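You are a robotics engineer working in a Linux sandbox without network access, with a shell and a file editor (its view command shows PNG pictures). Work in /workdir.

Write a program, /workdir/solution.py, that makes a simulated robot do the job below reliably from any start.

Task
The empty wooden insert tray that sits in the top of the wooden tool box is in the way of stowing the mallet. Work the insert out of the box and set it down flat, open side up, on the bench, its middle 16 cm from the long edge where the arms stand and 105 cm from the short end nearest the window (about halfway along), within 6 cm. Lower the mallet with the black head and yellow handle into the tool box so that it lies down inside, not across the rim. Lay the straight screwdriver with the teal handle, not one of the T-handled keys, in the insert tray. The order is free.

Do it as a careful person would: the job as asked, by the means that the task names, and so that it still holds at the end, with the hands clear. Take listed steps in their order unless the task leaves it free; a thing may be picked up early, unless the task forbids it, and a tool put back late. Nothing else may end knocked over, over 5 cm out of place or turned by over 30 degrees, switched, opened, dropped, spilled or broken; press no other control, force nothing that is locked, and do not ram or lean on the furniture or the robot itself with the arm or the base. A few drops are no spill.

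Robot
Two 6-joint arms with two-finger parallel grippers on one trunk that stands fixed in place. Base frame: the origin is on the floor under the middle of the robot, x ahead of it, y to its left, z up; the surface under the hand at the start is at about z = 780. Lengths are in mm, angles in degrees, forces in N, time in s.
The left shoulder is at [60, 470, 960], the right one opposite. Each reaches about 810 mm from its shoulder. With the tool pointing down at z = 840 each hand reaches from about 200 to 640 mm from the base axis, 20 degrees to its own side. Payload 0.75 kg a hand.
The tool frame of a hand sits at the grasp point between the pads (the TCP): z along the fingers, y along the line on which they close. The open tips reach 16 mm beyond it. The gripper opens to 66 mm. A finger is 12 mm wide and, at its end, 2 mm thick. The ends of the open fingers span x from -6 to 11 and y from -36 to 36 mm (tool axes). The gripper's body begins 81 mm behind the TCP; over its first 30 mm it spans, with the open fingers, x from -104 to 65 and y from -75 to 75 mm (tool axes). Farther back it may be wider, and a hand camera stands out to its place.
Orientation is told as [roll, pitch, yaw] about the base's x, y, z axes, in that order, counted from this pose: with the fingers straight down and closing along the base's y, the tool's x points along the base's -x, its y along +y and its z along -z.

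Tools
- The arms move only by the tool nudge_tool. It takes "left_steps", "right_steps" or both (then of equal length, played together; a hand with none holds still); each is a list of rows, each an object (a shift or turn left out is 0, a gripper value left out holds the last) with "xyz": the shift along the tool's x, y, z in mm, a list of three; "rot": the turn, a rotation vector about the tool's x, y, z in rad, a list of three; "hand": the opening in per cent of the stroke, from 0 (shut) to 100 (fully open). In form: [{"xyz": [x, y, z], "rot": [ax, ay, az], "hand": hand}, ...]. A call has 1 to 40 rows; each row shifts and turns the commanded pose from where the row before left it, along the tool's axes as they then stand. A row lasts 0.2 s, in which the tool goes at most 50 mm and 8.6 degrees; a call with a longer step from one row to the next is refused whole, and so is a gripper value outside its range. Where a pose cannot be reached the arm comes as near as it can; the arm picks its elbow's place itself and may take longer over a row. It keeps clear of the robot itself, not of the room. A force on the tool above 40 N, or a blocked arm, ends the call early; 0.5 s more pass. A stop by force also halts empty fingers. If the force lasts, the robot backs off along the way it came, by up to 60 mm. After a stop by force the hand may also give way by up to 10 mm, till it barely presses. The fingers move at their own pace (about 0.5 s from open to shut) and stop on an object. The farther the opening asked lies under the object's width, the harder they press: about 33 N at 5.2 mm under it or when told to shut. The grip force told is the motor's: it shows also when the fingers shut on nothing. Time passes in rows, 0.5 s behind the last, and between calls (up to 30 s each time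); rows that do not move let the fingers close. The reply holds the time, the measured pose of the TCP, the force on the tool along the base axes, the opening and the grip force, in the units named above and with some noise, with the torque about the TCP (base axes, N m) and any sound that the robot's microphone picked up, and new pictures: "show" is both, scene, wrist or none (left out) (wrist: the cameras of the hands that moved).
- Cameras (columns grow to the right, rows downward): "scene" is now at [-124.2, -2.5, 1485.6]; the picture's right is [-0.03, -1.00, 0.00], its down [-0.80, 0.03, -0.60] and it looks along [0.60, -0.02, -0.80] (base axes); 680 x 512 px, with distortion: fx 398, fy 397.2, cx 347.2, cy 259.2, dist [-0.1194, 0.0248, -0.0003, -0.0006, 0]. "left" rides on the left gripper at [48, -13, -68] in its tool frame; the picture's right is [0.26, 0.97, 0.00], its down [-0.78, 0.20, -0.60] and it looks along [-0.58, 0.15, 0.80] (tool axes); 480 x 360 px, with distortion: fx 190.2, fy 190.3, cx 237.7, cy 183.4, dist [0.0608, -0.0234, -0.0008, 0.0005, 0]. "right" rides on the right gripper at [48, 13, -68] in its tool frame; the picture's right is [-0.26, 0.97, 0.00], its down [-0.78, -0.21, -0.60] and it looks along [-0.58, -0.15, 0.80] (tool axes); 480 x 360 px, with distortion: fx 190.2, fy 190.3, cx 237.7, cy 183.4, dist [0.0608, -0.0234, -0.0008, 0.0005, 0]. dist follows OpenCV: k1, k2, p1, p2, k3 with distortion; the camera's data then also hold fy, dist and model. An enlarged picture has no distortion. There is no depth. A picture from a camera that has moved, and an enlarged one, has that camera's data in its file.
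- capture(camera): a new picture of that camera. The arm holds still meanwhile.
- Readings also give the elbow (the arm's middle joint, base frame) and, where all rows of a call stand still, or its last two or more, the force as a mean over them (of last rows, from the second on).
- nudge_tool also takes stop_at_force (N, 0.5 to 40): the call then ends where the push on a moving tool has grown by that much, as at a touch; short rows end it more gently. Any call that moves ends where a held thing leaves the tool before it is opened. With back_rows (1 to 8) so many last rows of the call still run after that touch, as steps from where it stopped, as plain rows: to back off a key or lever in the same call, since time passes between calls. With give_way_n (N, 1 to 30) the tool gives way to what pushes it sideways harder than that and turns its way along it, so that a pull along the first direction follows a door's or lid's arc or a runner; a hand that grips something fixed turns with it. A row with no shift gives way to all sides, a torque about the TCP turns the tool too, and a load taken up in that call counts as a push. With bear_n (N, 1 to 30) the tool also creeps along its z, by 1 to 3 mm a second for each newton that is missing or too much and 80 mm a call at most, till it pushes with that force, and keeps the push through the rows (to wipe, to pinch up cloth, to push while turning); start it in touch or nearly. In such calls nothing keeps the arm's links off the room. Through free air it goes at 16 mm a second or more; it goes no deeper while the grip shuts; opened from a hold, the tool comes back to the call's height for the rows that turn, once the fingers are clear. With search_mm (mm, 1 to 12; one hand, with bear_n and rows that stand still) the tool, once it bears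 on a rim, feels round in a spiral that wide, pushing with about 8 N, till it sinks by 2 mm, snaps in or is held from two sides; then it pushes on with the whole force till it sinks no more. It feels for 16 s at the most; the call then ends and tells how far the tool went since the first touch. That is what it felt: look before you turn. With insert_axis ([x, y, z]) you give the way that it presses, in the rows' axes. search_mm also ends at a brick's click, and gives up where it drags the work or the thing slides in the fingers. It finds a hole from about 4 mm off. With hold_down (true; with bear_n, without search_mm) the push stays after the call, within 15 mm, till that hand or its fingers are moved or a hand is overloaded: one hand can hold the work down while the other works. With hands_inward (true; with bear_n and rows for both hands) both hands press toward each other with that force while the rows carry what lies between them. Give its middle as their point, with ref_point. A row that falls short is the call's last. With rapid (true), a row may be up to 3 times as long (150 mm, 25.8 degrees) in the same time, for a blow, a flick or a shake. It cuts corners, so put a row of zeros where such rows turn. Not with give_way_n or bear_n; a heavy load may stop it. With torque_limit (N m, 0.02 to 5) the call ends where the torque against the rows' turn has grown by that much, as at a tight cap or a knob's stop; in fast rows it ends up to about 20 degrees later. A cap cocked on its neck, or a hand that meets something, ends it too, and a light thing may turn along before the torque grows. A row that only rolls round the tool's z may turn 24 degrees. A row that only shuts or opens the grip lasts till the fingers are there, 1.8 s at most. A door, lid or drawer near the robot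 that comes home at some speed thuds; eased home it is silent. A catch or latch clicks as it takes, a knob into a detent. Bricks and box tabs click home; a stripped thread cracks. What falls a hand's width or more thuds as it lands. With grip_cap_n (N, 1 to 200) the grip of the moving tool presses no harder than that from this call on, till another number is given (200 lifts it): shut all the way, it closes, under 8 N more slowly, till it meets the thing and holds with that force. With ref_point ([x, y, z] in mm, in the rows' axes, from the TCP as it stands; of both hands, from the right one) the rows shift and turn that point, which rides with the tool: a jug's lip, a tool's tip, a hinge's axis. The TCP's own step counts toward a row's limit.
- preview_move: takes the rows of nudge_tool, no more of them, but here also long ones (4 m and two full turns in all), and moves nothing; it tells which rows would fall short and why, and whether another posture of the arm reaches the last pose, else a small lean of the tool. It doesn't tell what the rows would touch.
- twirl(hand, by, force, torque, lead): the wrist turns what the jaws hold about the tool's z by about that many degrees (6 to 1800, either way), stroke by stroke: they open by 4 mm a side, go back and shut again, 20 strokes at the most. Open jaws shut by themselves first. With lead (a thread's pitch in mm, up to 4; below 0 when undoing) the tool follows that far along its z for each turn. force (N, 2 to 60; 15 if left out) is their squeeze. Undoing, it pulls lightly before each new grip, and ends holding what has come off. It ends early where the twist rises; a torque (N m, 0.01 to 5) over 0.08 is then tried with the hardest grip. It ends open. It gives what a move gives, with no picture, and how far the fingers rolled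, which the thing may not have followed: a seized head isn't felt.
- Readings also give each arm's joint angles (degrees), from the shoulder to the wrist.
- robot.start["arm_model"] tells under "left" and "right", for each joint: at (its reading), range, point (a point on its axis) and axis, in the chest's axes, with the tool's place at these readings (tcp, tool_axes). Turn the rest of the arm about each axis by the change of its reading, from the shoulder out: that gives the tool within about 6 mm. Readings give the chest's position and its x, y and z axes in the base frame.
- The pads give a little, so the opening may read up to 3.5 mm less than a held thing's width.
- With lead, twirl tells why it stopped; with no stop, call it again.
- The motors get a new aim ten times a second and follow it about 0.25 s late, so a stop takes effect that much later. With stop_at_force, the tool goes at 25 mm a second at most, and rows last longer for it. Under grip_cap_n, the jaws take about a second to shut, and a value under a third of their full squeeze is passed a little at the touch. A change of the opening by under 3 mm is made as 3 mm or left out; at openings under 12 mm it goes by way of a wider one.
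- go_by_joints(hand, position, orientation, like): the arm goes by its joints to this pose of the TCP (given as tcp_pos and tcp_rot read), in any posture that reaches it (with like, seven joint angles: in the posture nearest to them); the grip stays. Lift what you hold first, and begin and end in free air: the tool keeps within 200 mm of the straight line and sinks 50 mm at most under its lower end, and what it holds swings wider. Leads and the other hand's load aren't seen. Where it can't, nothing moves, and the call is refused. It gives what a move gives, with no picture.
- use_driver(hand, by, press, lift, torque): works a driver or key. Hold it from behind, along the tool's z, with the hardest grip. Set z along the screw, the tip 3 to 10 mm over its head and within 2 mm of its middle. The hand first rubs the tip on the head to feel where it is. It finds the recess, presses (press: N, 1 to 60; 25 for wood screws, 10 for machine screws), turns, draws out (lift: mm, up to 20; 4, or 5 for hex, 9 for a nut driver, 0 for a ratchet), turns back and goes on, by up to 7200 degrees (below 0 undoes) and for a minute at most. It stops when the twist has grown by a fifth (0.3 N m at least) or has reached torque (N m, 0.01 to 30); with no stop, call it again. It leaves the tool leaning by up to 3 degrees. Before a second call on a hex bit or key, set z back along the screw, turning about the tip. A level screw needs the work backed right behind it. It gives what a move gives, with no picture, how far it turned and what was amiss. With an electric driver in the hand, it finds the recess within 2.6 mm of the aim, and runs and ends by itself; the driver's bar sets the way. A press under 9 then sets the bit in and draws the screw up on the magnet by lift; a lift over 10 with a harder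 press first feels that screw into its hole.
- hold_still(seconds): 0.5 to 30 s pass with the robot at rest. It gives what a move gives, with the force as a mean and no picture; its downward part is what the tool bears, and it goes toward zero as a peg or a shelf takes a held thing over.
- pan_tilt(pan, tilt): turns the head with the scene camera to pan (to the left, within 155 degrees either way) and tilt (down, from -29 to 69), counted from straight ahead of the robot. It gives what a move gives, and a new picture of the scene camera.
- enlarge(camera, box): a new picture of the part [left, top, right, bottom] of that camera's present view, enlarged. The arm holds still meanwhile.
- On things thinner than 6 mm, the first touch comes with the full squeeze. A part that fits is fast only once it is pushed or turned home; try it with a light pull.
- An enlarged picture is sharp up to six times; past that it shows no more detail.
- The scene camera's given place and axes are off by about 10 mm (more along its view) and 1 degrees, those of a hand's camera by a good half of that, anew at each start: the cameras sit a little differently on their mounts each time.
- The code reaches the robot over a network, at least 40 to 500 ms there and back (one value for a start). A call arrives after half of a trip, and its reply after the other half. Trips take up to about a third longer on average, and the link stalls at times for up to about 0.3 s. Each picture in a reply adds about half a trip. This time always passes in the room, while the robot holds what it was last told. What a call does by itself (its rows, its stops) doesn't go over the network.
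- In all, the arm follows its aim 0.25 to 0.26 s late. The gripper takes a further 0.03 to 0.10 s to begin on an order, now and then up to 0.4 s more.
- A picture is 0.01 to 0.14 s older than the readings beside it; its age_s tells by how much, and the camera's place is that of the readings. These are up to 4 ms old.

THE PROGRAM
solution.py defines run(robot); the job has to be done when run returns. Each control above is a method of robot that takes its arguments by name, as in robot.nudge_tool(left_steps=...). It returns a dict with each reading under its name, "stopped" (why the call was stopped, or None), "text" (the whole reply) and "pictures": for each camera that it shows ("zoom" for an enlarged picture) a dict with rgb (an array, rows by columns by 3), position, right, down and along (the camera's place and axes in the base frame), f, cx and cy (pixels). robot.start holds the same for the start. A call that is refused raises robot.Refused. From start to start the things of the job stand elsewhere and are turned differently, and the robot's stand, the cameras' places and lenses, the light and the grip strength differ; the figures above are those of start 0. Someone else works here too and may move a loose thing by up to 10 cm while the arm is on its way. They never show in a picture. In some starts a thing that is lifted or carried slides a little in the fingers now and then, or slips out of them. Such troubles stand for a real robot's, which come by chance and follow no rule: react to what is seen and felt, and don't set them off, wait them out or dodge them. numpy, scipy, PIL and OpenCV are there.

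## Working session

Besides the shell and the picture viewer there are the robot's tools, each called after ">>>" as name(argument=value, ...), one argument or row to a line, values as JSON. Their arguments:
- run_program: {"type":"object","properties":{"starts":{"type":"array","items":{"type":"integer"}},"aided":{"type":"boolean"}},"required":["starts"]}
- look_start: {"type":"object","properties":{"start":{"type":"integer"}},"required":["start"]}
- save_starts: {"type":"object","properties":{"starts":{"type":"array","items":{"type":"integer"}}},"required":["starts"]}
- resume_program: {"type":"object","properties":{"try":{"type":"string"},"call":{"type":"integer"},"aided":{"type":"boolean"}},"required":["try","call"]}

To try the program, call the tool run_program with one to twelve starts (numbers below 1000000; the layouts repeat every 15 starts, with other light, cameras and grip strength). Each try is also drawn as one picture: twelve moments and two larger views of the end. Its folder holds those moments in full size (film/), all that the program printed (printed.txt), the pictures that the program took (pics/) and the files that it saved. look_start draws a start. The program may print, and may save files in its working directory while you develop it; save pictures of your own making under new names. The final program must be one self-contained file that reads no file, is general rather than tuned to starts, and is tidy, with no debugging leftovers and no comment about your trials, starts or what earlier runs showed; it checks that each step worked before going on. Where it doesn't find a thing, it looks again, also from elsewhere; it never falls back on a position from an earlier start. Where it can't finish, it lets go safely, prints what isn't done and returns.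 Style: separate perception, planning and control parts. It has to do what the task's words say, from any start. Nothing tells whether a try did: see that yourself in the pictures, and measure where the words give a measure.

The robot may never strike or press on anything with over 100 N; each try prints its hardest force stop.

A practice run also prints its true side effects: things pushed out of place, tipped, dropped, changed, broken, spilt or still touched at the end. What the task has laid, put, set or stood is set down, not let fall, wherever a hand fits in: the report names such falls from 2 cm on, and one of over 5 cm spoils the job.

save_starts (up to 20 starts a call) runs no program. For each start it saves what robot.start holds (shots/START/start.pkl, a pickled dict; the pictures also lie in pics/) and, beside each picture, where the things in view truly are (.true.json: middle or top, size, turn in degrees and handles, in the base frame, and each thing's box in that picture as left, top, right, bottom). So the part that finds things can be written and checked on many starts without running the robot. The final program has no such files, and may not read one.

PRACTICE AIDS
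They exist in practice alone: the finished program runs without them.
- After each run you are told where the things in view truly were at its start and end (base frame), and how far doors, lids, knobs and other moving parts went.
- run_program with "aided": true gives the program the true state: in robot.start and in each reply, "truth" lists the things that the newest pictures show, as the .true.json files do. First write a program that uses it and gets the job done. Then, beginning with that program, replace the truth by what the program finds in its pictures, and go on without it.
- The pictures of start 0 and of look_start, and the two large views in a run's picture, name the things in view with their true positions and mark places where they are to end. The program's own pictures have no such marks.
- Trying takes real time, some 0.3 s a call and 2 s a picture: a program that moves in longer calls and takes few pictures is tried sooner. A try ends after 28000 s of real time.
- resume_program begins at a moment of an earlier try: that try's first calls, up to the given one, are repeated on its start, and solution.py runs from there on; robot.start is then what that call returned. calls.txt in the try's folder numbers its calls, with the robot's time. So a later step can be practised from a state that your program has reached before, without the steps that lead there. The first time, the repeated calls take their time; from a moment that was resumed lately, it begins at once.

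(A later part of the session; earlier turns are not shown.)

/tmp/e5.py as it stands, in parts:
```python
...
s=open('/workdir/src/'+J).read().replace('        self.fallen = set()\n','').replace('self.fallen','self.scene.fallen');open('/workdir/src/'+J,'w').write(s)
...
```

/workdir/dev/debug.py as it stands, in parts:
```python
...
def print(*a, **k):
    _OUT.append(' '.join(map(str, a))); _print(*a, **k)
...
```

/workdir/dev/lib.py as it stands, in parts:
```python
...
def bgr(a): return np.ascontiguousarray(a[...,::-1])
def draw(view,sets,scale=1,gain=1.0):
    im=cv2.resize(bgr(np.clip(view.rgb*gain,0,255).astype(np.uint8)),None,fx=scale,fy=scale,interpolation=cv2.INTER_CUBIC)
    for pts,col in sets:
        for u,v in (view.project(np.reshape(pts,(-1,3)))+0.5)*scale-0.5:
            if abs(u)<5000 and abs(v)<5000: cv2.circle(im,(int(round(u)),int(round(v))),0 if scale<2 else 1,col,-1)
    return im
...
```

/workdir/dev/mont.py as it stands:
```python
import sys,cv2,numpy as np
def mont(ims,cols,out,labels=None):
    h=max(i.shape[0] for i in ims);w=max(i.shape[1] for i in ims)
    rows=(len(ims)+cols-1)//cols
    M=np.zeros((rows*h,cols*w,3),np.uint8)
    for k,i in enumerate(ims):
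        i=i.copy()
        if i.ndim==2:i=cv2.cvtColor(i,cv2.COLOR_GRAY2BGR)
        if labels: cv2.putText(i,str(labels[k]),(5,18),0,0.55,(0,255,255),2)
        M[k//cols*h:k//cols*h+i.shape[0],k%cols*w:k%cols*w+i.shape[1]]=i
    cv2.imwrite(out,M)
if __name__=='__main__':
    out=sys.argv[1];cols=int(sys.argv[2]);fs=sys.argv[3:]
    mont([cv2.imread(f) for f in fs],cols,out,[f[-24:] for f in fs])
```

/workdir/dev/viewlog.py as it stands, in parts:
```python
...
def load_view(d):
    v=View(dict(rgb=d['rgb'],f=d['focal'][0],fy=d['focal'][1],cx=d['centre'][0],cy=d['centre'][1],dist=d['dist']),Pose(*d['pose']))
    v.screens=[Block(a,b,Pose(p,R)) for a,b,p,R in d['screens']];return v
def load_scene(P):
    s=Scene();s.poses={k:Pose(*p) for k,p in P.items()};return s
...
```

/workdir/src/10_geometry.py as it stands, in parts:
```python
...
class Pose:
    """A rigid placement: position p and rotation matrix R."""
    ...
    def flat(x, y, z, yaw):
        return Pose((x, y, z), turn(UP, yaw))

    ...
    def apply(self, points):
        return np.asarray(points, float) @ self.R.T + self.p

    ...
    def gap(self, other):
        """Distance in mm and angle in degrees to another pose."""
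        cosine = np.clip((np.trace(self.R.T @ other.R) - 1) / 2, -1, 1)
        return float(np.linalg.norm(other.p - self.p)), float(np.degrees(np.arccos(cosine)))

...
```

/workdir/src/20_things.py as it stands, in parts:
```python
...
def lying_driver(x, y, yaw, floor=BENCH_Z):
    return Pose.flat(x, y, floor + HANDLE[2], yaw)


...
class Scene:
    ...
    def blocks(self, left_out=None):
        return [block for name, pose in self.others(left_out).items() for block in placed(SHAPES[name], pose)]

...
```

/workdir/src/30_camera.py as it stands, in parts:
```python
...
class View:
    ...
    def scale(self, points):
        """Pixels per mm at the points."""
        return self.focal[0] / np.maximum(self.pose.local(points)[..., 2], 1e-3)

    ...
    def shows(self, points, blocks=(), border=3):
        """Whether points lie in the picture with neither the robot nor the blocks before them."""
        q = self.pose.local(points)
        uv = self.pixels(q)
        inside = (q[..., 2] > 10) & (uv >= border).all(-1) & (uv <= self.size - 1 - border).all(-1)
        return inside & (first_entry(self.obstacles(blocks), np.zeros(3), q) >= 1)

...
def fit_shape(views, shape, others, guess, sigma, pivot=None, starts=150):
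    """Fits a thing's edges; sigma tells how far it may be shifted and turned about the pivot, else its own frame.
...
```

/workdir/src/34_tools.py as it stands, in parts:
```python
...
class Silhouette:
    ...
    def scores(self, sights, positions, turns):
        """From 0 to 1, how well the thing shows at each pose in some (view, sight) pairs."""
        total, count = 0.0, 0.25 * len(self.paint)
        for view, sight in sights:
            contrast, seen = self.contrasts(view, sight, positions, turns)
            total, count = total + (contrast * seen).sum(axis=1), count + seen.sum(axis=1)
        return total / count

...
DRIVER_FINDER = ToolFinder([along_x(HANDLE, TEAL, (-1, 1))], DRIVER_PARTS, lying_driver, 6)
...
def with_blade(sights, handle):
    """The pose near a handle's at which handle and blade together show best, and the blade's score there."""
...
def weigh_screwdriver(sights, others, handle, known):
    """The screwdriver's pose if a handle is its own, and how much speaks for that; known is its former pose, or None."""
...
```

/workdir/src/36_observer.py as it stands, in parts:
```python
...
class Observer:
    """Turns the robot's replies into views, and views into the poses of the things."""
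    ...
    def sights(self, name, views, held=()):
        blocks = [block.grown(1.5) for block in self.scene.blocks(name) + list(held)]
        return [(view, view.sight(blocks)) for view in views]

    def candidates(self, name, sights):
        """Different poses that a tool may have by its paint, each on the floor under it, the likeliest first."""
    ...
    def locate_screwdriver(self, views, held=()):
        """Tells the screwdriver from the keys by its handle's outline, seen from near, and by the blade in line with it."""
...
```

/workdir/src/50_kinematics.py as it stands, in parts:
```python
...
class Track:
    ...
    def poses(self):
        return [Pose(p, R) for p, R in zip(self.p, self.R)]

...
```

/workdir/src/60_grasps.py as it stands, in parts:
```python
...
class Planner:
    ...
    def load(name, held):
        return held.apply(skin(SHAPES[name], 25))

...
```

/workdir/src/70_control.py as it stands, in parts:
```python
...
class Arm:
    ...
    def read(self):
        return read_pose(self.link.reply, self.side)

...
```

View /workdir/view/a.png

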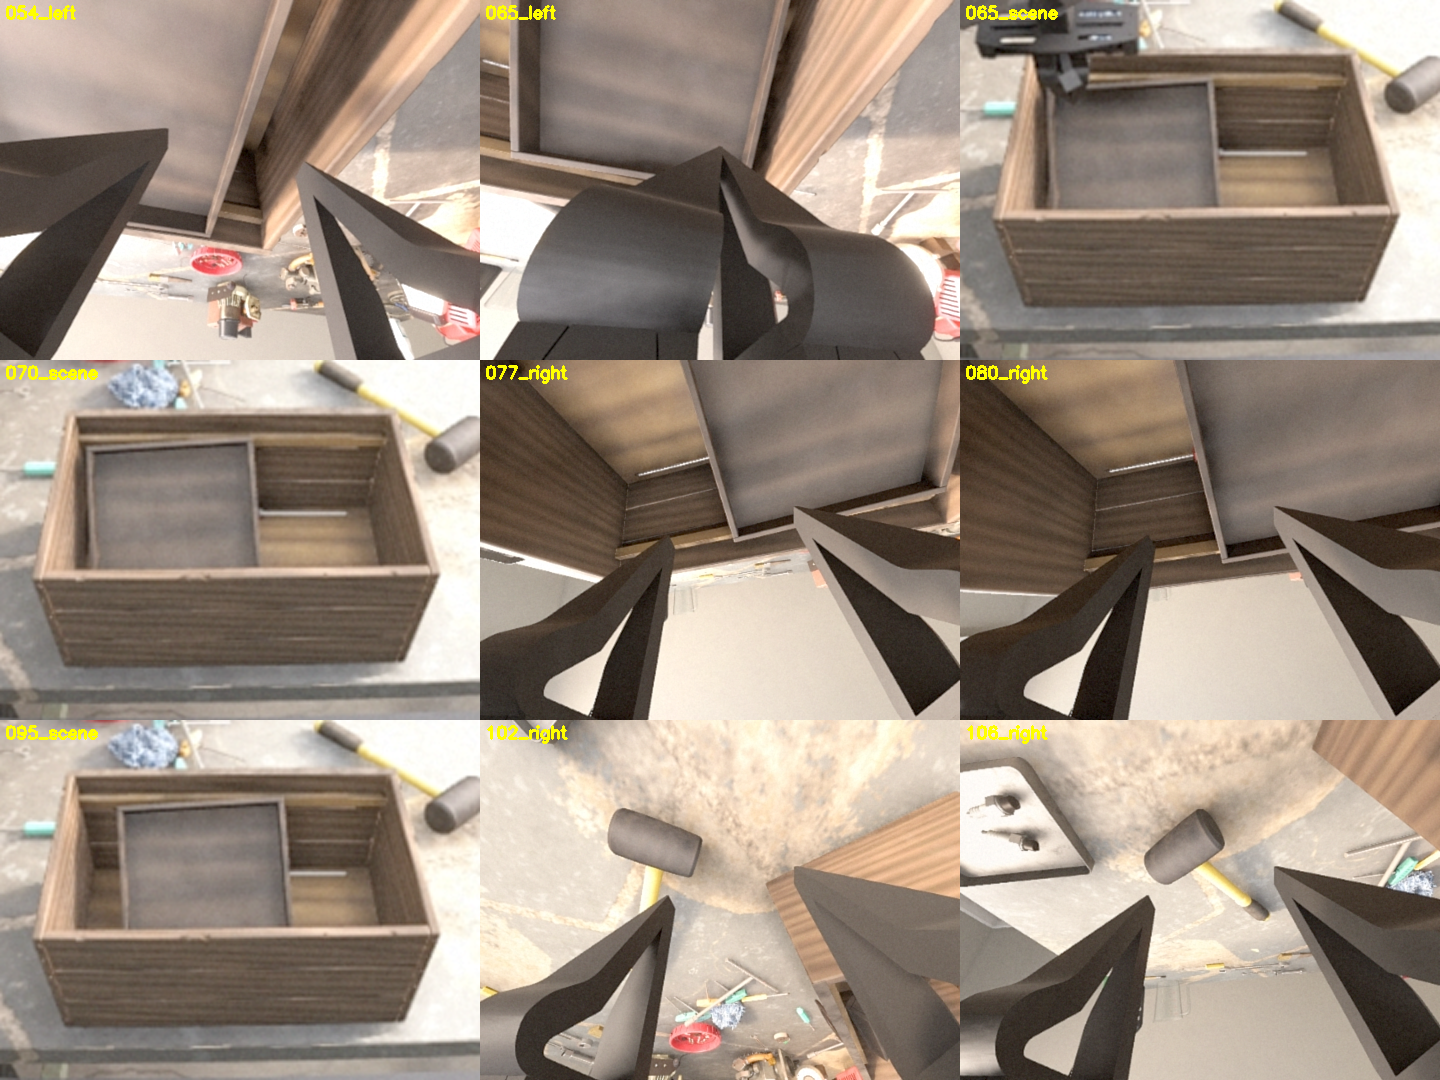

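```bash
cd /workdir && sh dev/build.sh && cat dev/brief.py dev/build_resume.sh dev/resume.py dev/build_drop.sh dev/drop.py && sed -n 80,120p dev/debug.py
```

```text
import re,sys,glob
def nums(s): return [float(x) for x in re.findall(r'-?\d+\.?\d*',s)]
for pat in sys.argv[1:]:
  for d in sorted(glob.glob(f'/workdir/runs/{pat}*')):
    out=[]
    for l in open(d+'/dbg.txt'):
        l=l.strip();m=re.match(r'\[(\d+)\] (\w+)',l)
        if not m:
            if l!='Done.': out.append('\n   !! '+l[:110])
            continue
        n,k=m.groups();g=lambda key:nums(l.split(key)[1].split(']')[0])
        if k=='pick': out.append(f"\n  {n} {l.split()[2]} {l.split()[3]} {l.split()[4]} {re.search(r't[0-9]+',l.split(']')[-1]).group(0)}")
        elif k=='feel': out.append(f"f{float(l.split()[2]):.0f}")
        elif k=='STOP': out.append('!40N' if 'limit' in l else '!left' if 'left the' in l else 's' if 'changed' in l else '!'+l[:60])
        elif k=='jaws': out.append('w'+l.split()[4])
        elif k in('locate','byhand') and 'False' in l: out.append('no-'+l.split()[2][:3]+('H' if k=='byhand' else ''))
        elif k=='viewpoint' and ' l ' in l: out.append('VIEW')
        elif k=='held':
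            if 'tray' in l: v=g('tray');out.append(f"h({max(map(abs,v[:3])):.0f},{max(map(abs,v[3:])):.0f}°)")
            else: out.append(f"h({' '.join('%.0f'%x for x in nums(l.split(']')[1]))};{max(map(abs,g(' d '))):.0f}°)")
        elif k.startswith('move'):
            o=g(' off ')
            if max(map(abs,o))>17: out.append(f"off{max(map(abs,o)):.0f}@{n}")
        if 'ERR' in l and 'False' not in l:
            e=nums(l.split('ERR')[1])
            if max(map(abs,e[:3]))>17 : out.append(f"ERR{l.split()[2][:3]}@{n}{[round(x) for x in e[:3]]}".replace(' ',''))
    print(d.split('/')[-1],' '.join(out))
cd /workdir; (cat src/*.py dev/debug.py; echo "RESUME_LOG = '/workdir/runs/$1/log.pkl'"; cat dev/resume.py) > solution.py; python -c "import solution"


# ---- development only: goes on from a moment at which the tray has fallen
class _Enough(Exception): pass
_init = Job.__init__
def _resume_init(self, robot):
    class R:
        Refused = robot.Refused
        start = pickle.load(open(RESUME_LOG, 'rb'))['start']
        def __getattr__(s, n): return getattr(robot, n)
    _init(self, R())
    self.link.call('nudge_tool', left_steps=[{}])
    for arm in self.arms.values(): arm.aim = arm.read
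Job.__init__ = _resume_init
_survey = Job.survey
def _resume_survey(self):
    _survey(self)
    self.scene.fallen['tray'] = self.scene.poses['box'] @ Pose((0, 330, 150))
    self.scene.poses.pop('tray', None)
Job.survey = _resume_survey
_stock = Job.take_stock
def _resume_stock(self, doubted=()):
    _stock(self, doubted)
    if 'tray' not in self.undone() or len(_LOG) > 170: raise _Enough()
Job.take_stock = _resume_stock
_work = Job.work
def _resume_work(self):
    try: return _work(self)
    except _Enough: return ['practice ended early']
Job.work = _resume_work
# usage: build_drop.sh name lo hi aside onlylook
cd /workdir; (cat src/*.py dev/debug.py; echo "DROP_NAME, DROP_RANGE, DROP_ASIDE, DROP_ONLY_LOOK = '$1', ($2, $3), $4, $5"; cat dev/drop.py) > solution.py; python -c "import solution"


# ---- development only: lets go of the load on purpose, to practise the recovery
import os
_rng = np.random.default_rng(int.from_bytes(os.urandom(4), 'little'))
_DROPPED = []
_travel = Job.travel
def _drop_travel(self, arm, goal, load=None, within=None):
    if not load or load.name != DROP_NAME or _DROPPED:
        return _travel(self, arm, goal, load, within)
    _DROPPED.append(1)
    route = self.planners[arm.side].route(arm.tool, goal, arm.opening, load.name, load.held)
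    poses = Track(route, 5.0, 2.0).poses()
    share = _rng.uniform(*DROP_RANGE) if DROP_RANGE[0] >= 0 else _rng.uniform(*((0.33, 0.39) if (arm.tool @ load.held).p[1] < 0 and abs((arm.tool @ load.held).yaw) < 90 else (0.72, 0.84)))
    aside = _rng.normal(0, DROP_ASIDE)
    poses = poses[1:max(2, int(share * len(poses)))]
    poses = [p.shifted((aside * (i + 1) / len(poses), 0, 0)) for i, p in enumerate(poses)]
    arm.steer(poses[3::4] + poses[-1:], Arm.CAREFUL)
    print(f"DROP at share {share:.2f} aside {aside:.1f}: {self.scene.poses['box'].inverse() @ arm.tool @ load.held}")
    arm.set_jaws(arm.opening + 9)
    arm.move([arm.tool.shifted(25 * UP)])
    arm.set_jaws(0)
    self.check_grip(arm, load)
Job.travel = _drop_travel
class _Enough(Exception): pass
_stock = Job.take_stock
def _drop_stock(self, doubted=()):
    if _DROPPED and DROP_ONLY_LOOK:
        self.park()
        v = self.head_view(*HEAD_VIEWS[0]); self.observer.locate('tray', [v])
        for side, y, yaw in (('left', 150, 150), ('right', -100, -150)):
            arm = self.arms[side]; arm.set_jaws(STROKE)
            box = self.scene.poses['box']
            with contextlib.suppress(Setback):
                self.travel(arm, leaning_tool(box.apply((-40, y, 300)), yaw, 20))
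                self.observer.locate('tray', self.glance(arm))
            self.park()
        raise _Enough()
    _stock(self, doubted)
    if _DROPPED and DROP_NAME != "screwdriver" and DROP_NAME not in self.undone(): raise _Enough()
Job.take_stock = _drop_stock
_work = Job.work
def _drop_work(self):
    _DROPPED.clear()
    try: return _work(self)
    except _Enough: return ['practice ended early']
Job.work = _drop_work
    finally:
        pickle.dump(dict(start=robot.start, log=_LOG, views=_VIEWS), open('log.pkl', 'wb')); open('dbg.txt', 'w').write('\n'.join(_OUT) + '\n')
```

>>> run_program(
  starts=[4006,4008],
  aided=true,
)

```text
start 4006: the program ran to its end; ended at 398 s after 186 calls; force stops 0; side effects: none; picture: runs/051_start4006/film.png
truly, at the start (base frame, mm): tool tray middle [390.0, 69.0, 942.0], turned -90.0 degrees; stone workbench top [850.0, 340.0, 780.0], turned -90.0 degrees; rubber mallet middle [711.0, -275.0, 809.0], turned -140.0 degrees; wooden tool box middle [397.0, -20.0, 869.0], turned -90.0 degrees; teal screwdriver middle [588.0, 289.0, 789.0], turned 91.0 degrees; tool tray top [390.0, 69.0, 934.0], turned -90.0 degrees; adjustable spanner middle [309.0, -85.0, 798.0], turned -89.0 degrees; 13 mm spanner middle [444.0, 34.0, 794.0], turned -78.0 degrees; long red screwdriver middle [485.0, -78.0, 800.0], turned -91.0 degrees
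truly, at the end (base frame, mm): tool tray middle [395.0, 332.0, 794.0], turned -90.0 degrees; stone workbench top [850.0, 340.0, 780.0], turned -90.0 degrees; rubber mallet middle [394.0, -18.0, 826.0], turned -89.0 degrees; wooden tool box middle [397.0, -20.0, 869.0], turned -90.0 degrees; teal screwdriver middle [397.0, 324.0, 794.0], turned 135.0 degrees; tool tray top [395.0, 332.0, 786.0], turned -90.0 degrees; clutch rotor middle [475.0, 725.0, 840.0], turned to -0.0 degrees (shut 0.0, open 360.0); primer bulb middle [445.0, 788.0, 873.0], slid to -0.0 (shut 0.0, open 6.0); stripped engine middle [501.0, 747.0, 844.0], turned -90.0 degrees; choke lever middle [487.0, 821.0, 893.0], turned to 0.0 degrees (shut 0.0, open 60.0); spark plug middle [558.0, -558.0, 791.0], turned -78.0 degrees
truly, parts that move: clutch rotor turns from 0 (shut) to 360 (open) degrees: -0 at the start, -0 to -0 on the way, -0 at the end; primer bulb slides from 0 (shut) to 6 (open) mm: -0 at the start, -0 to -0 on the way, -0 at the end; choke lever turns from 0 (shut) to 60 (open) degrees: 0 at the start, 0 to 0 on the way, 0 at the end; clutch drum turns from 0 (shut) to 360 (open) degrees: 0 at the start, 0 to 0 on the way, 0 at the end; clutch rotor turns from 0 (shut) to 360 (open) degrees: -0 at the start, -0 to -0 on the way, -0 at the end; clutch rotor turns from 0 (shut) to 360 (open) degrees: 0 at the start, 0 to 0 on the way, 0 at the end
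Trying again: the screwdriver is not where it was.
Trying again: the screwdriver is not where it was.
Trying again: the screwdriver has slipped out.
Done.

start 4008: the program ran to its end; ended at 333 s after 161 calls; force stops 0; side effects: none; picture: runs/051_start4008/film.png
truly, at the start (base frame, mm): tool tray middle [340.0, 69.0, 942.0], turned -90.0 degrees; stone workbench top [800.0, 340.0, 780.0], turned -90.0 degrees; rubber mallet middle [561.0, -301.0, 809.0], turned -177.0 degrees; wooden tool box middle [347.0, -20.0, 869.0], turned -90.0 degrees; teal screwdriver middle [621.0, 245.0, 789.0], turned -6.0 degrees; tool tray top [340.0, 69.0, 934.0], turned -90.0 degrees; adjustable spanner middle [259.0, -85.0, 798.0], turned -89.0 degrees; long T-handle hex key middle [324.0, 50.0, 795.0], turned -96.0 degrees; 13 mm spanner middle [394.0, 34.0, 794.0], turned -78.0 degrees; long red screwdriver middle [435.0, -78.0, 800.0], turned -91.0 degrees
truly, at the end (base frame, mm): tool tray middle [361.0, 343.0, 794.0], turned -90.0 degrees; stone workbench top [800.0, 340.0, 780.0], turned -90.0 degrees; rubber mallet middle [329.0, -8.0, 829.0], turned -90.0 degrees; wooden tool box middle [347.0, -20.0, 869.0], turned -90.0 degrees; teal screwdriver middle [350.0, 343.0, 795.0], turned 44.0 degrees; tool tray top [361.0, 343.0, 786.0], turned -90.0 degrees; clutch rotor middle [425.0, 725.0, 840.0], turned to -0.0 degrees (shut 0.0, open 360.0); primer bulb middle [395.0, 788.0, 873.0], slid to -0.0 (shut 0.0, open 6.0); stripped engine middle [451.0, 747.0, 844.0], turned -90.0 degrees; choke lever middle [437.0, 821.0, 893.0], turned to 0.0 degrees (shut 0.0, open 60.0); spark plug middle [508.0, -558.0, 791.0], turned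 -78.0 degrees; short T-spanner middle [544.0, 560.0, 786.0], turned 18.0 degrees; spark plug middle [547.0, -568.0, 790.0], turned -107.0 degrees; steel parts tray middle [540.0, -590.0, 791.0], turned -86.0 degrees
truly, parts that move: clutch rotor turns from 0 (shut) to 360 (open) degrees: -0 at the start, -0 to -0 on the way, -0 at the end; primer bulb slides from 0 (shut) to 6 (open) mm: -0 at the start, -0 to -0 on the way, -0 at the end; choke lever turns from 0 (shut) to 60 (open) degrees: 0 at the start, 0 to 0 on the way, 0 at the end; clutch drum turns from 0 (shut) to 360 (open) degrees: 0 at the start, 0 to 0 on the way, 0 at the end; clutch rotor turns from 0 (shut) to 360 (open) degrees: -0 at the start, -0 to -0 on the way, -0 at the end; clutch rotor turns from 0 (shut) to 360 (open) degrees: 0 at the start, 0 to 0 on the way, 0 at the end
Done.
```

```bash
cd /workdir && cat src/30_camera.py && cat dev/viewlog.py && python dev/brief.py 051 && ls runs/*/log.pkl | wc -l; du -sh runs; nproc
```

```text
# ----------------------------------------------------------------------------
# Perception: pictures and edge fitting
# ----------------------------------------------------------------------------

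GOOD_FIT = 0.55
PIECE_SHARES = np.linspace(0.08, 0.92, 7)
CATCH_WIDTHS = ((8, 6, 4, 3, 2.5, 2, 1.5, 1.5), (3, 2.5, 2, 1.5, 1.2, 1.2), (1.2, 1.0, 1.0, 1.0))  # pixels, by pass and step


def told_pose(picture):
    axes = np.column_stack([picture["right"], picture["down"], picture["along"]])
    return Pose(picture["position"], Rotation.from_matrix(axes).as_matrix())


class View:
    """A picture with its lens, the pose of its camera and the robot's parts that hide things in it."""

    def __init__(self, picture, pose, screens=()):
        self.rgb = np.ascontiguousarray(picture["rgb"])
        self.pose = pose
        self.focal = np.array([picture["f"], picture.get("fy", picture["f"])], float)
        self.centre = np.array([picture["cx"], picture["cy"]], float)
        self.dist = np.array(picture.get("dist", np.zeros(5)), float)
        self.size = np.array(self.rgb.shape[1::-1])
        self.screens = placed(screens, pose.inverse())
        self.shade = np.log(cv2.GaussianBlur(self.rgb.astype(np.float32), (0, 0), 0.7) + 12.0)

    @cached_property
    def paints(self):
        """How yellow, how dark and how teal each pixel is, in steps that the eye would just call clear."""
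        r, g, b = self.shade.transpose(2, 0, 1)
        yellow = np.maximum(g - b - 1.3 * np.abs(r - g), 0)
        teal = np.maximum(g - r - 1.5 * np.maximum(b - g, 0) - np.maximum(g - b - 0.1, 0), 0)
        return np.dstack([yellow / 0.1, -(r + g + b) / 0.9, teal / 0.1]).astype(np.float32)

    def pixels(self, q):
        """Pixels of points given in the camera's frame."""
        n = q[..., :2] / np.maximum(q[..., 2:], 1e-3)
        r2 = np.minimum((n ** 2).sum(-1, keepdims=True), 2.8)
        k1, k2, p1, p2, _ = self.dist
        x, y = np.clip(n[..., :1], -2, 2), np.clip(n[..., 1:], -2, 2)
        skew = np.concatenate([2 * p1 * x * y + p2 * (r2 + 2 * x * x), p1 * (r2 + 2 * y * y) + 2 * p2 * x * y], -1)
        return (n * (1 + k1 * r2 + k2 * r2 ** 2) + skew) * self.focal + self.centre

    def project(self, points):
        return self.pixels(self.pose.local(points))

    def scale(self, points):
        """Pixels per mm at the points."""
        return self.focal[0] / np.maximum(self.pose.local(points)[..., 2], 1e-3)

    def rays(self, pixels):
        """Rays through the pixels, in the camera's frame and of depth one."""
        n = (pixels - self.centre) / self.focal
        ones = np.ones(n.shape[:-1] + (1,))
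        for _ in range(6):
            n = n + (pixels - self.pixels(np.concatenate([n, ones], -1))) / self.focal
        return np.concatenate([n, ones], -1)

    def obstacles(self, blocks):
        return self.screens + placed(blocks, self.pose.inverse())

    def shows(self, points, blocks=(), border=3):
        """Whether points lie in the picture with neither the robot nor the blocks before them."""
        q = self.pose.local(points)
        uv = self.pixels(q)
        inside = (q[..., 2] > 10) & (uv >= border).all(-1) & (uv <= self.size - 1 - border).all(-1)
        return inside & (first_entry(self.obstacles(blocks), np.zeros(3), q) >= 1)

    def clarity(self, points, blocks):
        """From 0 to 1, how well small things at the points could be made out."""
        return self.shows(points, blocks, 25) * np.minimum(1, 300 / np.linalg.norm(points - self.pose.p, axis=1)) ** 3

    def sight(self, blocks, step=3):
        """For each pixel, the depth at which the robot or one of the blocks begins; zero at the border."""
        grid = np.dstack(np.meshgrid(*(np.arange(0, n, step) + step // 2 for n in self.size))).astype(float)
        depth = np.minimum(first_entry(self.obstacles(blocks), np.zeros(3), self.rays(grid)), 1e4).astype(np.float32)
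        depth = cv2.resize(depth, None, fx=step, fy=step, interpolation=cv2.INTER_NEAREST)
        depth = cv2.erode(depth[:self.size[1], :self.size[0]], np.ones((3, 3), np.uint8))
        depth[[0, -1]], depth[:, [0, -1]] = 0, 0
        return depth

    def within(self, sight, q, uv):
        """Whether points, given in the camera's frame and as pixels, lie before what bounds the sight."""
        at = np.clip(uv + 0.5, 0, self.size - 1).astype(int)
        return (q[..., 2] > 10) & (q[..., 2] < sight[at[..., 1], at[..., 0]])

    def sample(self, image, uv):
        flat = np.clip(uv, -1e4, 1e4).reshape(-1, uv.shape[-2], 2).astype(np.float32)
        out = cv2.remap(image, flat[..., 0], flat[..., 1], cv2.INTER_LINEAR, borderMode=cv2.BORDER_REPLICATE)
        return out.reshape(uv.shape[:-1] + image.shape[2:])


def edge_pieces(edges, length):
    """Cuts edges into pieces, each given by seven points along it."""
    pieces = []
    for a, b in np.array(edges, float):
        count = max(1, round(np.linalg.norm(b - a) / length))
        shares = (np.arange(count)[:, None] + PIECE_SHARES) / count
        pieces.append(a + shares[..., None] * (b - a))
    return np.concatenate(pieces)


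def edge_candidates(view, uv, normals, reach, keep=7):
    """Offsets and strengths of the colour steps that run parallel to each projected piece."""
    offsets = np.arange(-reach, reach + 0.25, 0.5)
    strips = view.sample(view.shade, uv[:, :, None] + offsets[:, None] * normals[:, None, None])
    slopes = np.gradient(strips, 0.5, axis=2)
    profile = np.linalg.norm(np.median(slopes, axis=1), axis=-1) / np.sqrt(3)
    inner = profile[:, 1:-1]
    peaks = np.where((inner >= profile[:, :-2]) & (inner > profile[:, 2:]), inner, 0.0)
    best = np.argsort(-peaks, axis=1)[:, :keep]
    left, top, right = (np.take_along_axis(profile, best + i, 1) for i in range(3))
    place = offsets[best + 1] + 0.25 * (left - right) / np.minimum(left - 2 * top + right, -1e-9)
    height = np.take_along_axis(peaks, best, 1)
    return np.where(height > 0, place, 1e3), height ** 2 / (height ** 2 + 0.035 ** 2)


def piece_normals(uv):
    return unit(uv[:, -1] - uv[:, 0]) @ np.array([[0, 1.0], [-1, 0]])


def edge_support(view, pieces):
    """From 0 to 1, how clear an edge lies right on each piece."""
    uv = view.project(pieces)
    place, strength = edge_candidates(view, uv, piece_normals(uv), 4, 3)
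    return (strength * np.exp(-0.5 * (place / 1.2) ** 2)).max(axis=1)


def fit_edges(measures, sigma, starts=150):
    """Finds the parameters, zero beforehand give or take sigma, that lay model edges onto picture edges.

    measures holds (view, locate) pairs; locate(parameters) gives the visible pieces in the camera's frame.
    Returns the parameters, the share of the pieces that found an edge, and the parameters' covariance.
    """
    sigma = np.asarray(sigma, float)
    size = len(sigma)
    rng = np.random.default_rng(0)
    best = np.zeros(size)
    for widths, count in zip(CATCH_WIDTHS, (starts, starts // 4, 1)):
        parts = []
        for view, locate in measures:
            uv = view.pixels(locate(best * sigma))
            normals = piece_normals(uv)
            moved = [view.pixels(locate((best + 0.02 * e) * sigma)[:, 3]) - uv[:, 3] for e in np.eye(size)]
            slope = np.einsum("kmi,mi->mk", np.array(moved), normals) / 0.02
            spread = np.median(np.linalg.norm(slope, axis=1))
            reach = int(np.clip(3 * spread + 5, 8, 70)) if count == starts else 10
            parts.append((slope, *edge_candidates(view, uv, normals, reach, 12)))
        slope, place, strength = (np.concatenate(part) for part in zip(*parts))
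        scatter = 1.0 if count == starts else min(1.0, 3.0 / np.median(np.linalg.norm(slope, axis=1)))
        steps = rng.normal(size=(count, size)) * scatter
        steps[0] = 0
        for width in widths:
            miss = place - (steps @ slope.T)[..., None]
            pull = strength * np.exp(-0.5 * (miss / width) ** 2)
            pick = pull.argmax(axis=2)[..., None]
            support = np.take_along_axis(pull, pick, 2)[..., 0]
            weight = support / max(width, 1.0) ** 2
            normal = np.einsum("nm,mi,mj->nij", weight, slope, slope, optimize=True) + np.eye(size)
            right = (weight * np.take_along_axis(miss, pick, 2)[..., 0]) @ slope - (best + steps)
            steps = steps + np.linalg.solve(normal, right[..., None])[..., 0]
        winner = np.argmax(support.sum(axis=1) - 0.25 * ((best + steps) ** 2).sum(axis=1))
        best = best + steps[winner]
    return best * sigma, float(support[winner].mean()), np.linalg.inv(normal[winner]) * np.outer(sigma, sigma)


def visible_pieces(view, pieces, pose, blocks):
    """The pieces of a thing's edges that show in a view; blocks are what may hide them."""
    points = pose.apply(pieces)
    uv = view.project(points)
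    seen = view.shows(points, [block.grown(-0.4) for block in blocks]).all(axis=1)
    return pieces[seen & (np.linalg.norm(uv[:, -1] - uv[:, 0], axis=1) > 4)]


class Joinery:
    """The edges of a thing that is made of blocks."""

    def __init__(self, edges, length, blocks):
        self.pieces, self.blocks = edge_pieces(edges, length), blocks

    def shown(self, view, pose, others):
        return visible_pieces(view, self.pieces, pose, others + placed(self.blocks, pose))


class Turnery:
    """The outline of a thing that is made of turned parts."""

    PIECE_PIXELS = 14

    def __init__(self, parts):
        self.parts = parts

    @staticmethod
    def outline(part, camera, step):
        """A part's outline as a camera sees it, in pieces that each span the angle step (rad)."""
        q = camera.local(part.mesh)
        q = q[(q[:, 2] > 15) & (np.abs(q[:, :2]).max(axis=1) < 2.5 * q[:, 2])]
        if len(q) < 3:
            return np.zeros((0, 7, 3))
        flat = np.c_[q[:, :2], np.ones(len(q))] / q[:, 2:]
        ring = cv2.convexHull(flat[:, :2].astype(np.float32), returnPoints=False)[:, 0]
        ring = flat[np.r_[ring, ring[0]]]
        along = np.r_[0, np.cumsum(np.linalg.norm(np.diff(ring[:, :2], axis=0), axis=1))]
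        count = max(6, int(along[-1] / step))
        at = (np.arange(count)[:, None] + PIECE_SHARES) * along[-1] / count
        u, v, w = (np.interp(at, along, column) for column in ring.T)
        return camera.apply(np.stack([u / w, v / w, 1 / w], axis=-1))

    def shown(self, view, pose, others):
        camera = pose.inverse() @ view.pose
        pieces = np.concatenate([self.outline(part, camera, self.PIECE_PIXELS / view.focal[0]) for part in self.parts])
        pieces = visible_pieces(view, pieces, pose, others)
        for part in self.parts:
            pieces = pieces[~part.hides(camera.p, pieces[:, ::3].reshape(-1, 3)).reshape(-1, 3).any(axis=1)]
        return pieces


def fit_shape(views, shape, others, guess, sigma, pivot=None, starts=150):
    """Fits a thing's edges; sigma tells how far it may be shifted and turned about the pivot, else its own frame.

    Returns the pose and the share of the edges that were found, which is None if too little is in sight.
    """
    sigma = np.array(sigma, float)
    free = np.eye(6)[sigma > 0]
    pivot, score = pivot or guess, None
    offset = pivot.inverse() @ guess
    for scale in (1.0, 0.35, 0.15):
        shown = [(view, offset.apply(shape.shown(view, pivot @ offset, others))) for view in views]
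        if sum(len(seen) for _, seen in shown) < 10:
            return pivot @ offset, None
        measures = [(view, lambda x, frame=view.pose.inverse() @ pivot, p=seen: (frame @ Pose.small(x @ free)).apply(p))
                    for view, seen in shown if len(seen)]
        x, score, _ = fit_edges(measures, sigma[sigma > 0] * scale, starts)
        pivot = pivot @ Pose.small(x @ free)
    return pivot @ offset, score


def best_fit(fits, least=GOOD_FIT):
    """The pose of the best of some fits, if it is good."""
    pose, score = max(fits, key=lambda fit: fit[1] or 0.0, default=(None, None))
    return pose if score and score > least else None


from lib import *
def load_view(d):
    v=View(dict(rgb=d['rgb'],f=d['focal'][0],fy=d['focal'][1],cx=d['centre'][0],cy=d['centre'][1],dist=d['dist']),Pose(*d['pose']))
    v.screens=[Block(a,b,Pose(p,R)) for a,b,p,R in d['screens']];return v
def load_scene(P):
    s=Scene();s.poses={k:Pose(*p) for k,p in P.items()};return s
def entries(run):
    L=pickle.load(open(f'/workdir/runs/{run}/log.pkl','rb'));return L,L['views']
051_start4006 
  15 r tray_pull 0.17 t30 f2 w5.6 f2 
  33 l tray_pick 0.31 t0 s f6 w5.6 h(2,2°) h(10,2°) s f0 
  59 r mallet_pick 1.03 t15 
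  59 r mallet_pull 0.25 t24 f-0 w19.2 f-2 
  78 r mallet_pick 0.07 t0 f1 w18.7 h(55 0 -9;2°) h(54 0 -8;0°) s f1 s f4 
  113 l screwdriver_pick 0.06 t20 no-scr 
   !! Trying again: the screwdriver is not where it was. no-scr no-scr no-scr VIEW 
  126 l screwdriver_pick 0.12 t20 no-scr 
   !! Trying again: the screwdriver is not where it was. no-scr no-scr no-scr VIEW 
  138 l screwdriver_pick 0.12 t14 s f2 w16.0 !left 
   !! Trying again: the screwdriver has slipped out. 
  157 l screwdriver_pick 0.28 t31 s f3 w15.9 h(23 -2 16;2°) h(21 -2 16;1°) f-3
051_start4008 ERRbox@13[-19,-2,0] ERRtra@13[-18,-2,0] ERRmal@14[-20,-2,1] no-scr no-scr no-scr no-scr VIEW no-scr VIEW no-scr VIEW 
  29 r tray_pull 0.08 t20 ERRtra@33[-19,-2,0] f9 w5.7 f-1 ERRtra@48[-18,-2,0] ERRmal@49[-20,-2,1] ERRscr@50[-23,-2,0] 
  50 l tray_pick 0.24 t0 ERRtra@53[-18,-2,0] s f-2 w5.7 h(1,1°) ERRtra@64[-18,-1,1] h(8,1°) ERRtra@66[-21,-2,2] s f1 ERRtra@72[-20,-1,0] ERRtra@74[-20,0,0] ERRmal@75[-20,-2,1] ERRscr@76[-23,-2,0] 
  76 r mallet_pick 0.53 t0 
  76 r mallet_pull 0.05 t16 f1 w20.2 f-2 ERRtra@92[-20,0,0] ERRmal@93[-19,-3,-1] ERRscr@94[-23,-2,0] 
  94 r mallet_pick 0.03 t5 
  97 r mallet_pick 0.08 t5 f0 w18.7 h(54 0 -9;1°) h(54 0 -9;0°) f-0 s f0 ERRmal@125[4,-31,-6] ERRtra@127[-20,0,0] no-mal ERRscr@130[-23,-2,0] 
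  130 l screwdriver_pick 0.04 t10 f3 w16.0 ERRtra@145[-20,0,0] h(3 0 8;1°) ERRtra@149[-19,0,0] h(3 0 7;0°) s f1 ERRtra@159[-19,-1,0] ERRscr@161[-21,-3,0]
187
15G	runs
2
```

```bash
cd /workdir && cat dev/lib.py | head -30 && cat > dev/t100.py <<'E'
# collects all looks at the screwdriver from the logs
from viewlog import *
import glob,os
out=[]
for d in sorted(glob.glob('/workdir/runs/0*/log.pkl')):
    run=d.split('/')[-2]
    if int(run[:3])<22: continue
    try: L=pickle.load(open(d,'rb'))
    except Exception as e: print(run,e);continue
    txt=open(d.replace('log.pkl','dbg.txt')).read() if os.path.exists(d.replace('log.pkl','dbg.txt')) else ''
    for e in L.get('views',[]):
        if e[1]=='locate' and e[2]=='screwdriver':
            out.append((run,e))
pickle.dump(out,open('/workdir/dev/driver_views.pkl','wb'))
print(len(out),sum(e[3][0]['rgb'].shape[1]==480 for r,e in out),sum(e[6]['screwdriver'] is not None for r,e in out))
E
cd dev && time python t100.py; ls -la driver_views.pkl; free -g | head -2
```

```text
import glob,pickle,sys,json
sys.path.insert(0,'/workdir/dev')
from mont import mont
_src=''.join(open(f).read() for f in sorted(glob.glob('/workdir/src/*.py')))
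open('/tmp/all_src.py','w').write(_src)
exec(compile(_src,'/tmp/all_src.py','exec'))
np.set_printoptions(precision=1,suppress=True,linewidth=200)
BOX_PIECES,TRAY_PIECES=BOX.pieces,TRAY.pieces
def bgr(a): return np.ascontiguousarray(a[...,::-1])
def draw(view,sets,scale=1,gain=1.0):
    im=cv2.resize(bgr(np.clip(view.rgb*gain,0,255).astype(np.uint8)),None,fx=scale,fy=scale,interpolation=cv2.INTER_CUBIC)
    for pts,col in sets:
        for u,v in (view.project(np.reshape(pts,(-1,3)))+0.5)*scale-0.5:
            if abs(u)<5000 and abs(v)<5000: cv2.circle(im,(int(round(u)),int(round(v))),0 if scale<2 else 1,col,-1)
    return im
def truth_of(things,T=None):
    T={} if T is None else T
    for t in things:
        if 'centre' in t or t['name']=='stone workbench':T[t['name']]=t
    return T
def shot_truth(i):
    T={}
    for c in ['scene','left','right']: truth_of(json.load(open(f'/workdir/shots/{i}/pics/000_{c}.true.json'))['things'],T)
    return T
def true_scene(T):
    s=Scene();b=T['wooden tool box'];t=T['tool tray']
    s.poses['box']=Pose.flat(*b['centre'][:2],780,b['yaw']+90)@Pose((-7,0,0));s.poses['tray']=Pose.flat(*t['centre'][:2],t['centre'][2]-14,t['yaw']+90)
    if 'rubber mallet' in T:
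        m=T['rubber mallet'];c=np.array(m['centre'])+direction(m['yaw'])*130.5;s.poses['mallet']=lying_mallet(c[0],c[1],m['yaw']+180,m['foot_top_z'][0])
    if 'teal screwdriver' in T:
1257 332 816
-rw-r--r-- 1 agent agent 1154700762 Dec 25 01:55 driver_views.pkl
               total        used        free      shared  buff/cache   available
Mem:               3           0           2           0           1           3
real	0m14.694s
user	0m8.186s
sys	0m4.752s
```

```bash
cd /workdir/dev && rm driver_views.pkl && mkdir -p dv && cat > t100.py <<'E'
# collects all looks at the screwdriver from the logs
from viewlog import *
import glob,os
for d in sorted(glob.glob('/workdir/runs/0*/log.pkl')):
    run=d.split('/')[-2]
    if int(run[:3])<int(sys.argv[1]): continue
    L=pickle.load(open(d,'rb'))
    for i,e in enumerate(L.get('views',[])):
        if e[1]=='locate' and e[2]=='screwdriver':
            kind='h' if e[3][0]['rgb'].shape[1]==480 else 'z'
            pickle.dump((run,e),open(f'/workdir/dev/dv/{kind}_{run}_{e[0]:03d}.pkl','wb'))
E
python t100.py 22; cat > t101.py <<'E'
from viewlog import *
from multiprocessing import Pool
def one(f):
    run,e=pickle.load(open(f,'rb'))
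    views=[load_view(v) for v in e[3]];s=load_scene(e[4]);known=s.poses.get('screwdriver')
    o=Observer({},s);ok=o.locate_screwdriver(views)
    t=e[6]['screwdriver'];r=s.poses.get('screwdriver')
    true=lying_driver(t[0][0],t[0][1],t[1],t[0][2]-9) if t else None
    ref=true or known
    vis=views[0].shows(ref.apply([(-36,0,0),(0,0,0),(36,0,0),(80,0,0),(120,0,0)]),s.blocks('screwdriver')).astype(int).tolist() if ref else None
    return os.path.basename(f),ok,known is not None,true and np.round(true.gap(r),0).tolist() if ok else None,true and known and np.round(true.gap(known),0).tolist(),vis
import os
if __name__=='__main__':
    R=Pool(2).map(one,sorted(glob.glob('/workdir/dev/dv/h_*')))
    pickle.dump(R,open('/tmp/R.pkl','wb'))
    print(len(R),sum(r[1] for r in R))
    for r in R:
        if (not r[1] and r[5] and sum(r[5][:3])>=2) or (r[3] and (r[3][0]>25 or r[3][1]>10)): print(*r)
E
time python t101.py
```

```text
332 288
h_022_start123_037.pkl False False None None [1, 1, 1, 1, 1]
h_022_start126_029.pkl False False None None [1, 1, 1, 1, 1]
h_022_start126_068.pkl False False None None [1, 1, 1, 1, 1]
h_022_start126_116.pkl False False None None [1, 1, 1, 1, 1]
h_022_start126_155.pkl False False None None [1, 1, 1, 1, 1]
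h_022_start126_209.pkl False False None None [1, 1, 1, 1, 1]
h_022_start127_132.pkl False False None None [1, 1, 1, 1, 1]
h_022_start129_020.pkl False False None None [1, 1, 1, 1, 1]
h_033_start242_245.pkl False False None None [1, 1, 1, 1, 1]
h_033_start242_248.pkl False False None None [1, 1, 1, 1, 1]
h_035_start312_166.pkl False True None None [1, 1, 1, 0, 0]
h_036_start307_103.pkl False True None None [1, 1, 1, 1, 1]
h_038_start1016_249.pkl False True None None [1, 1, 1, 0, 0]
h_040_start2006_166.pkl False True None None [1, 1, 1, 1, 0]
h_051_start4006_117.pkl False True None [16.0, 2.0] [1, 1, 1, 1, 1]
h_051_start4006_129.pkl False True None [18.0, 1.0] [1, 1, 1, 1, 1]
h_051_start4008_021.pkl False False None None [1, 1, 1, 0, 0]
h_051_start4008_025.pkl False False None None [1, 1, 1, 1, 1]
real	1m14.076s
user	2m16.195s
sys	0m2.776s
```

```bash
cd /workdir/dev && cat > t102.py <<'E'
from viewlog import *
ims=[];labs=[]
for n in sys.argv[1:]:
    run,e=pickle.load(open(f'dv/h_{n}.pkl','rb'))
    views=[load_view(v) for v in e[3]];s=load_scene(e[4]);known=s.poses.get('screwdriver')
    o=Observer({},s);sights=o.sights('screwdriver',views);others=s.blocks('screwdriver')
    t=e[6]['screwdriver'];ref=known or lying_driver(t[0][0],t[0][1],t[1],t[0][2]-9)
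    sets=[(ref.apply(np.outer(np.linspace(-36,120,30),(1,0,0))),(0,0,255))]
    print(n)
    for h in o.candidates('screwdriver',sights)[:3]:
        p,ev=weigh_screwdriver(sights,others,h,known)
        paint=DRIVER_FINDER.whole.scores(sights,h.p[None],h.R[None])[0]
        print('   ',np.round(h.gap(ref)),np.round(p.gap(ref)),'paint %.2f'%paint,ev and round(ev,2),'blades',[round(with_blade(sights,h@Pose.flat(0,0,0,w))[1],2) for w in (0,180)],'scale %.2f'%views[0].scale(h.p), 'edges %.2f'%(fit_shape(views,DRIVER_FINDER.shape,others,p,(1,1,0,0,0,1))[1] or 0))
    ims.append(draw(views[0],sets));labs.append(n)
mont(ims,3,'/workdir/view/a.png',labs)
E
python t102.py 035_start312_166 036_start307_103 038_start1016_249 040_start2006_166 051_start4006_117 051_start4006_129 051_start4008_021 051_start4008_025 033_start242_245
```

```text
035_start312_166
    [253. 161.] [253. 162.] paint 0.48 None blades [-1.0, -1.0] scale 0.94 edges 0.00
036_start307_103
038_start1016_249
    [7. 1.] [2. 1.] paint 0.36 0.5 blades [-1.0, 0.0] scale 2.06 edges 0.55
040_start2006_166
    [8. 2.] [9. 2.] paint 0.47 0.47 blades [0.19, 0.0] scale 1.33 edges 0.73
    [167.  33.] [166. 144.] paint 0.29 0.29 blades [0.0, 0.0] scale 0.62 edges 0.00
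    [155.  17.] [155. 163.] paint 0.27 0.27 blades [0.0, 0.0] scale 0.64 edges 0.00
051_start4006_117
    [6. 2.] [8. 1.] paint 0.34 0.55 blades [0.65, -1.0] scale 1.45 edges 0.72
051_start4006_129
    [2. 0.] [5. 1.] paint 0.29 0.52 blades [0.69, -1.0] scale 1.49 edges 0.72
051_start4008_021
    [10.  2.] [9. 1.] paint 0.52 None blades [-1.0, -1.0] scale 0.90 edges 0.83
    [205.  16.] [205.  18.] paint 0.52 0.52 blades [-1.0, 0.0] scale 0.74 edges 0.75
051_start4008_025
    [209.  28.] [214.  11.] paint 0.54 0.54 blades [0.53, 0.0] scale 0.42 edges 0.69
    [48. 13.] [45.  2.] paint 0.45 0.64 blades [0.82, -1.0] scale 0.37 edges 0.72
    [281. 164.] [281. 165.] paint 0.36 0.36 blades [0.0, 0.0] scale 0.37 edges 0.61
033_start242_245
    [ 12. 176.] [13.  2.] paint 0.55 None blades [-1.0, -1.0] scale 0.71 edges 0.75
    [238. 151.] [241. 165.] paint 0.53 0.53 blades [0.1, 0.0] scale 0.47 edges 0.00
    [198. 118.] [198. 114.] paint 0.23 0.23 blades [-1.0, 0.0] scale 0.88 edges 0.00
```

View /workdir/view/a.png

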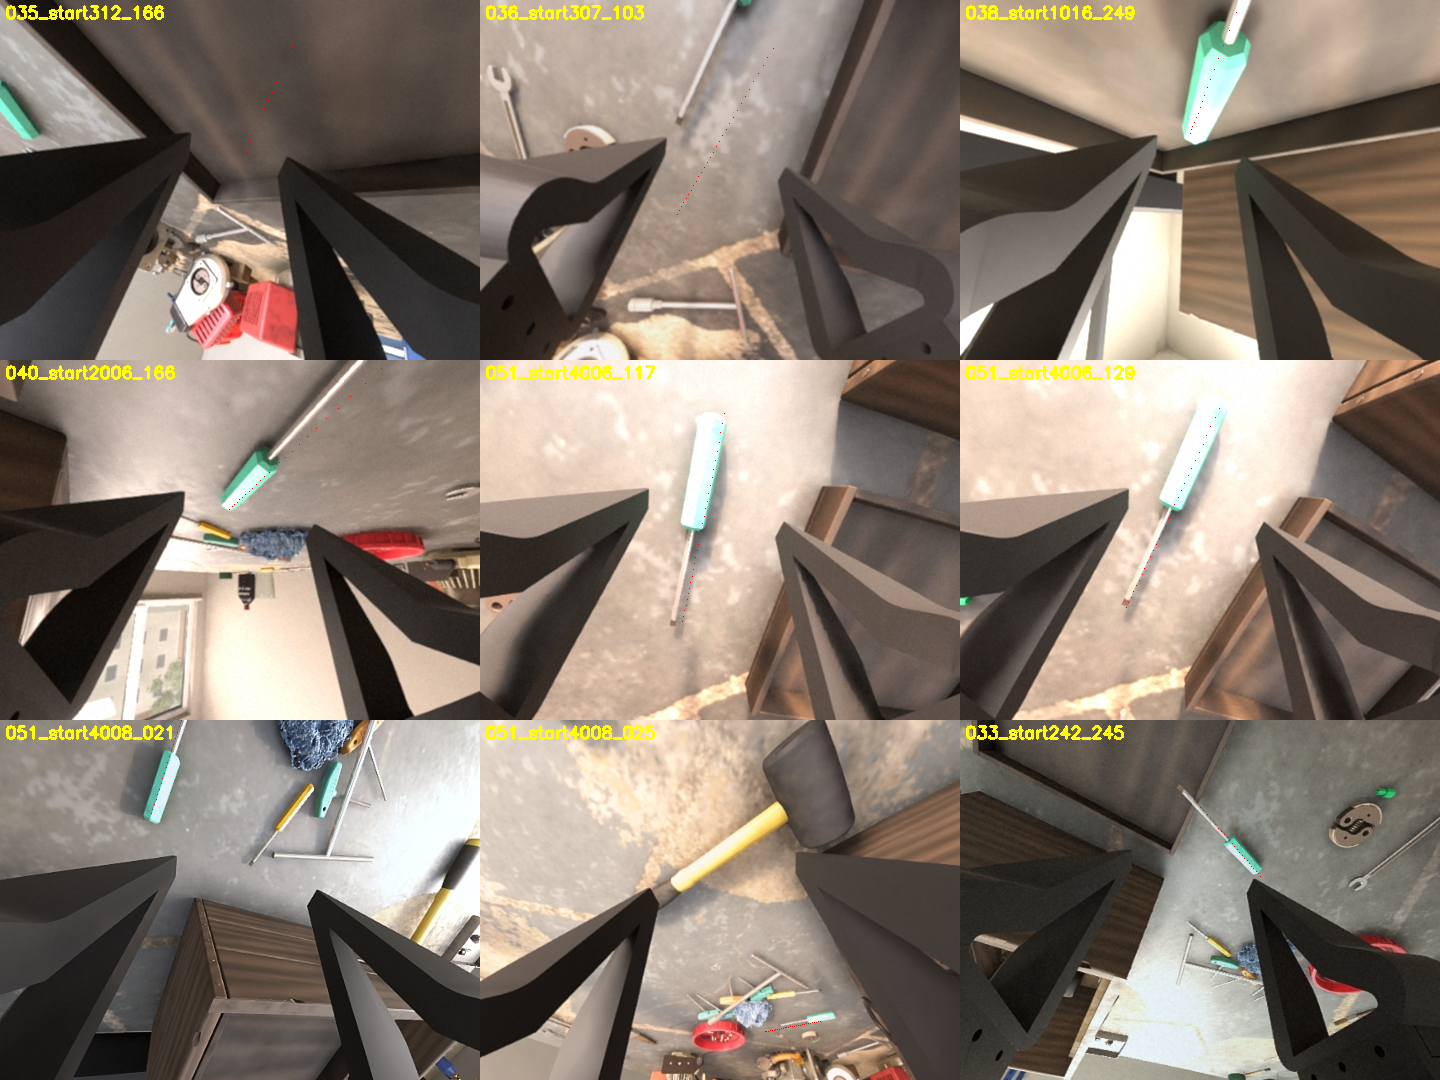

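```bash
cd /workdir/dev && python - <<'E'
from viewlog import *
for n,row,c0,c1 in (('051_start4006_117',100,200,250),('051_start4006_129',100,205,255),('038_start1016_249',90,220,290)):
    run,e=pickle.load(open(f'dv/h_{n}.pkl','rb'))
    print(n,e[3][0]['rgb'][row,c0:c1:4].tolist())
a=bgr(cv2.imread('/workdir/runs/050_start4008/pics/147_left.png'));print(a[50,212:268:4].tolist())
E
ls dv | cut -c1 | sort | uniq -c
```

```text
051_start4006_117 [[230, 216, 200], [222, 209, 191], [216, 203, 186], [251, 254, 250], [254, 254, 254], [255, 255, 255], [253, 255, 255], [234, 250, 250], [236, 254, 255], [216, 255, 255], [144, 164, 155], [168, 162, 157], [219, 207, 198]]
051_start4006_129 [[227, 212, 194], [223, 207, 190], [222, 213, 195], [254, 254, 254], [255, 255, 254], [255, 255, 255], [254, 253, 255], [245, 255, 255], [245, 254, 253], [236, 255, 255], [142, 179, 164], [176, 177, 174], [198, 193, 191]]
038_start1016_249 [[163, 149, 129], [145, 134, 115], [124, 152, 122], [142, 255, 204], [183, 255, 241], [230, 255, 255], [230, 254, 254], [225, 255, 255], [221, 255, 255], [212, 254, 254], [197, 254, 254], [206, 255, 253], [218, 255, 255], [208, 231, 217], [189, 174, 152], [189, 172, 151], [191, 172, 151], [188, 169, 151]]
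[[104, 106, 105], [89, 91, 90], [67, 71, 68], [81, 151, 129], [125, 235, 215], [123, 238, 217], [129, 239, 219], [236, 255, 255], [249, 254, 254], [251, 255, 255], [251, 255, 255], [167, 177, 169], [190, 193, 185], [210, 213, 207]]
    332 h
    925 z
```

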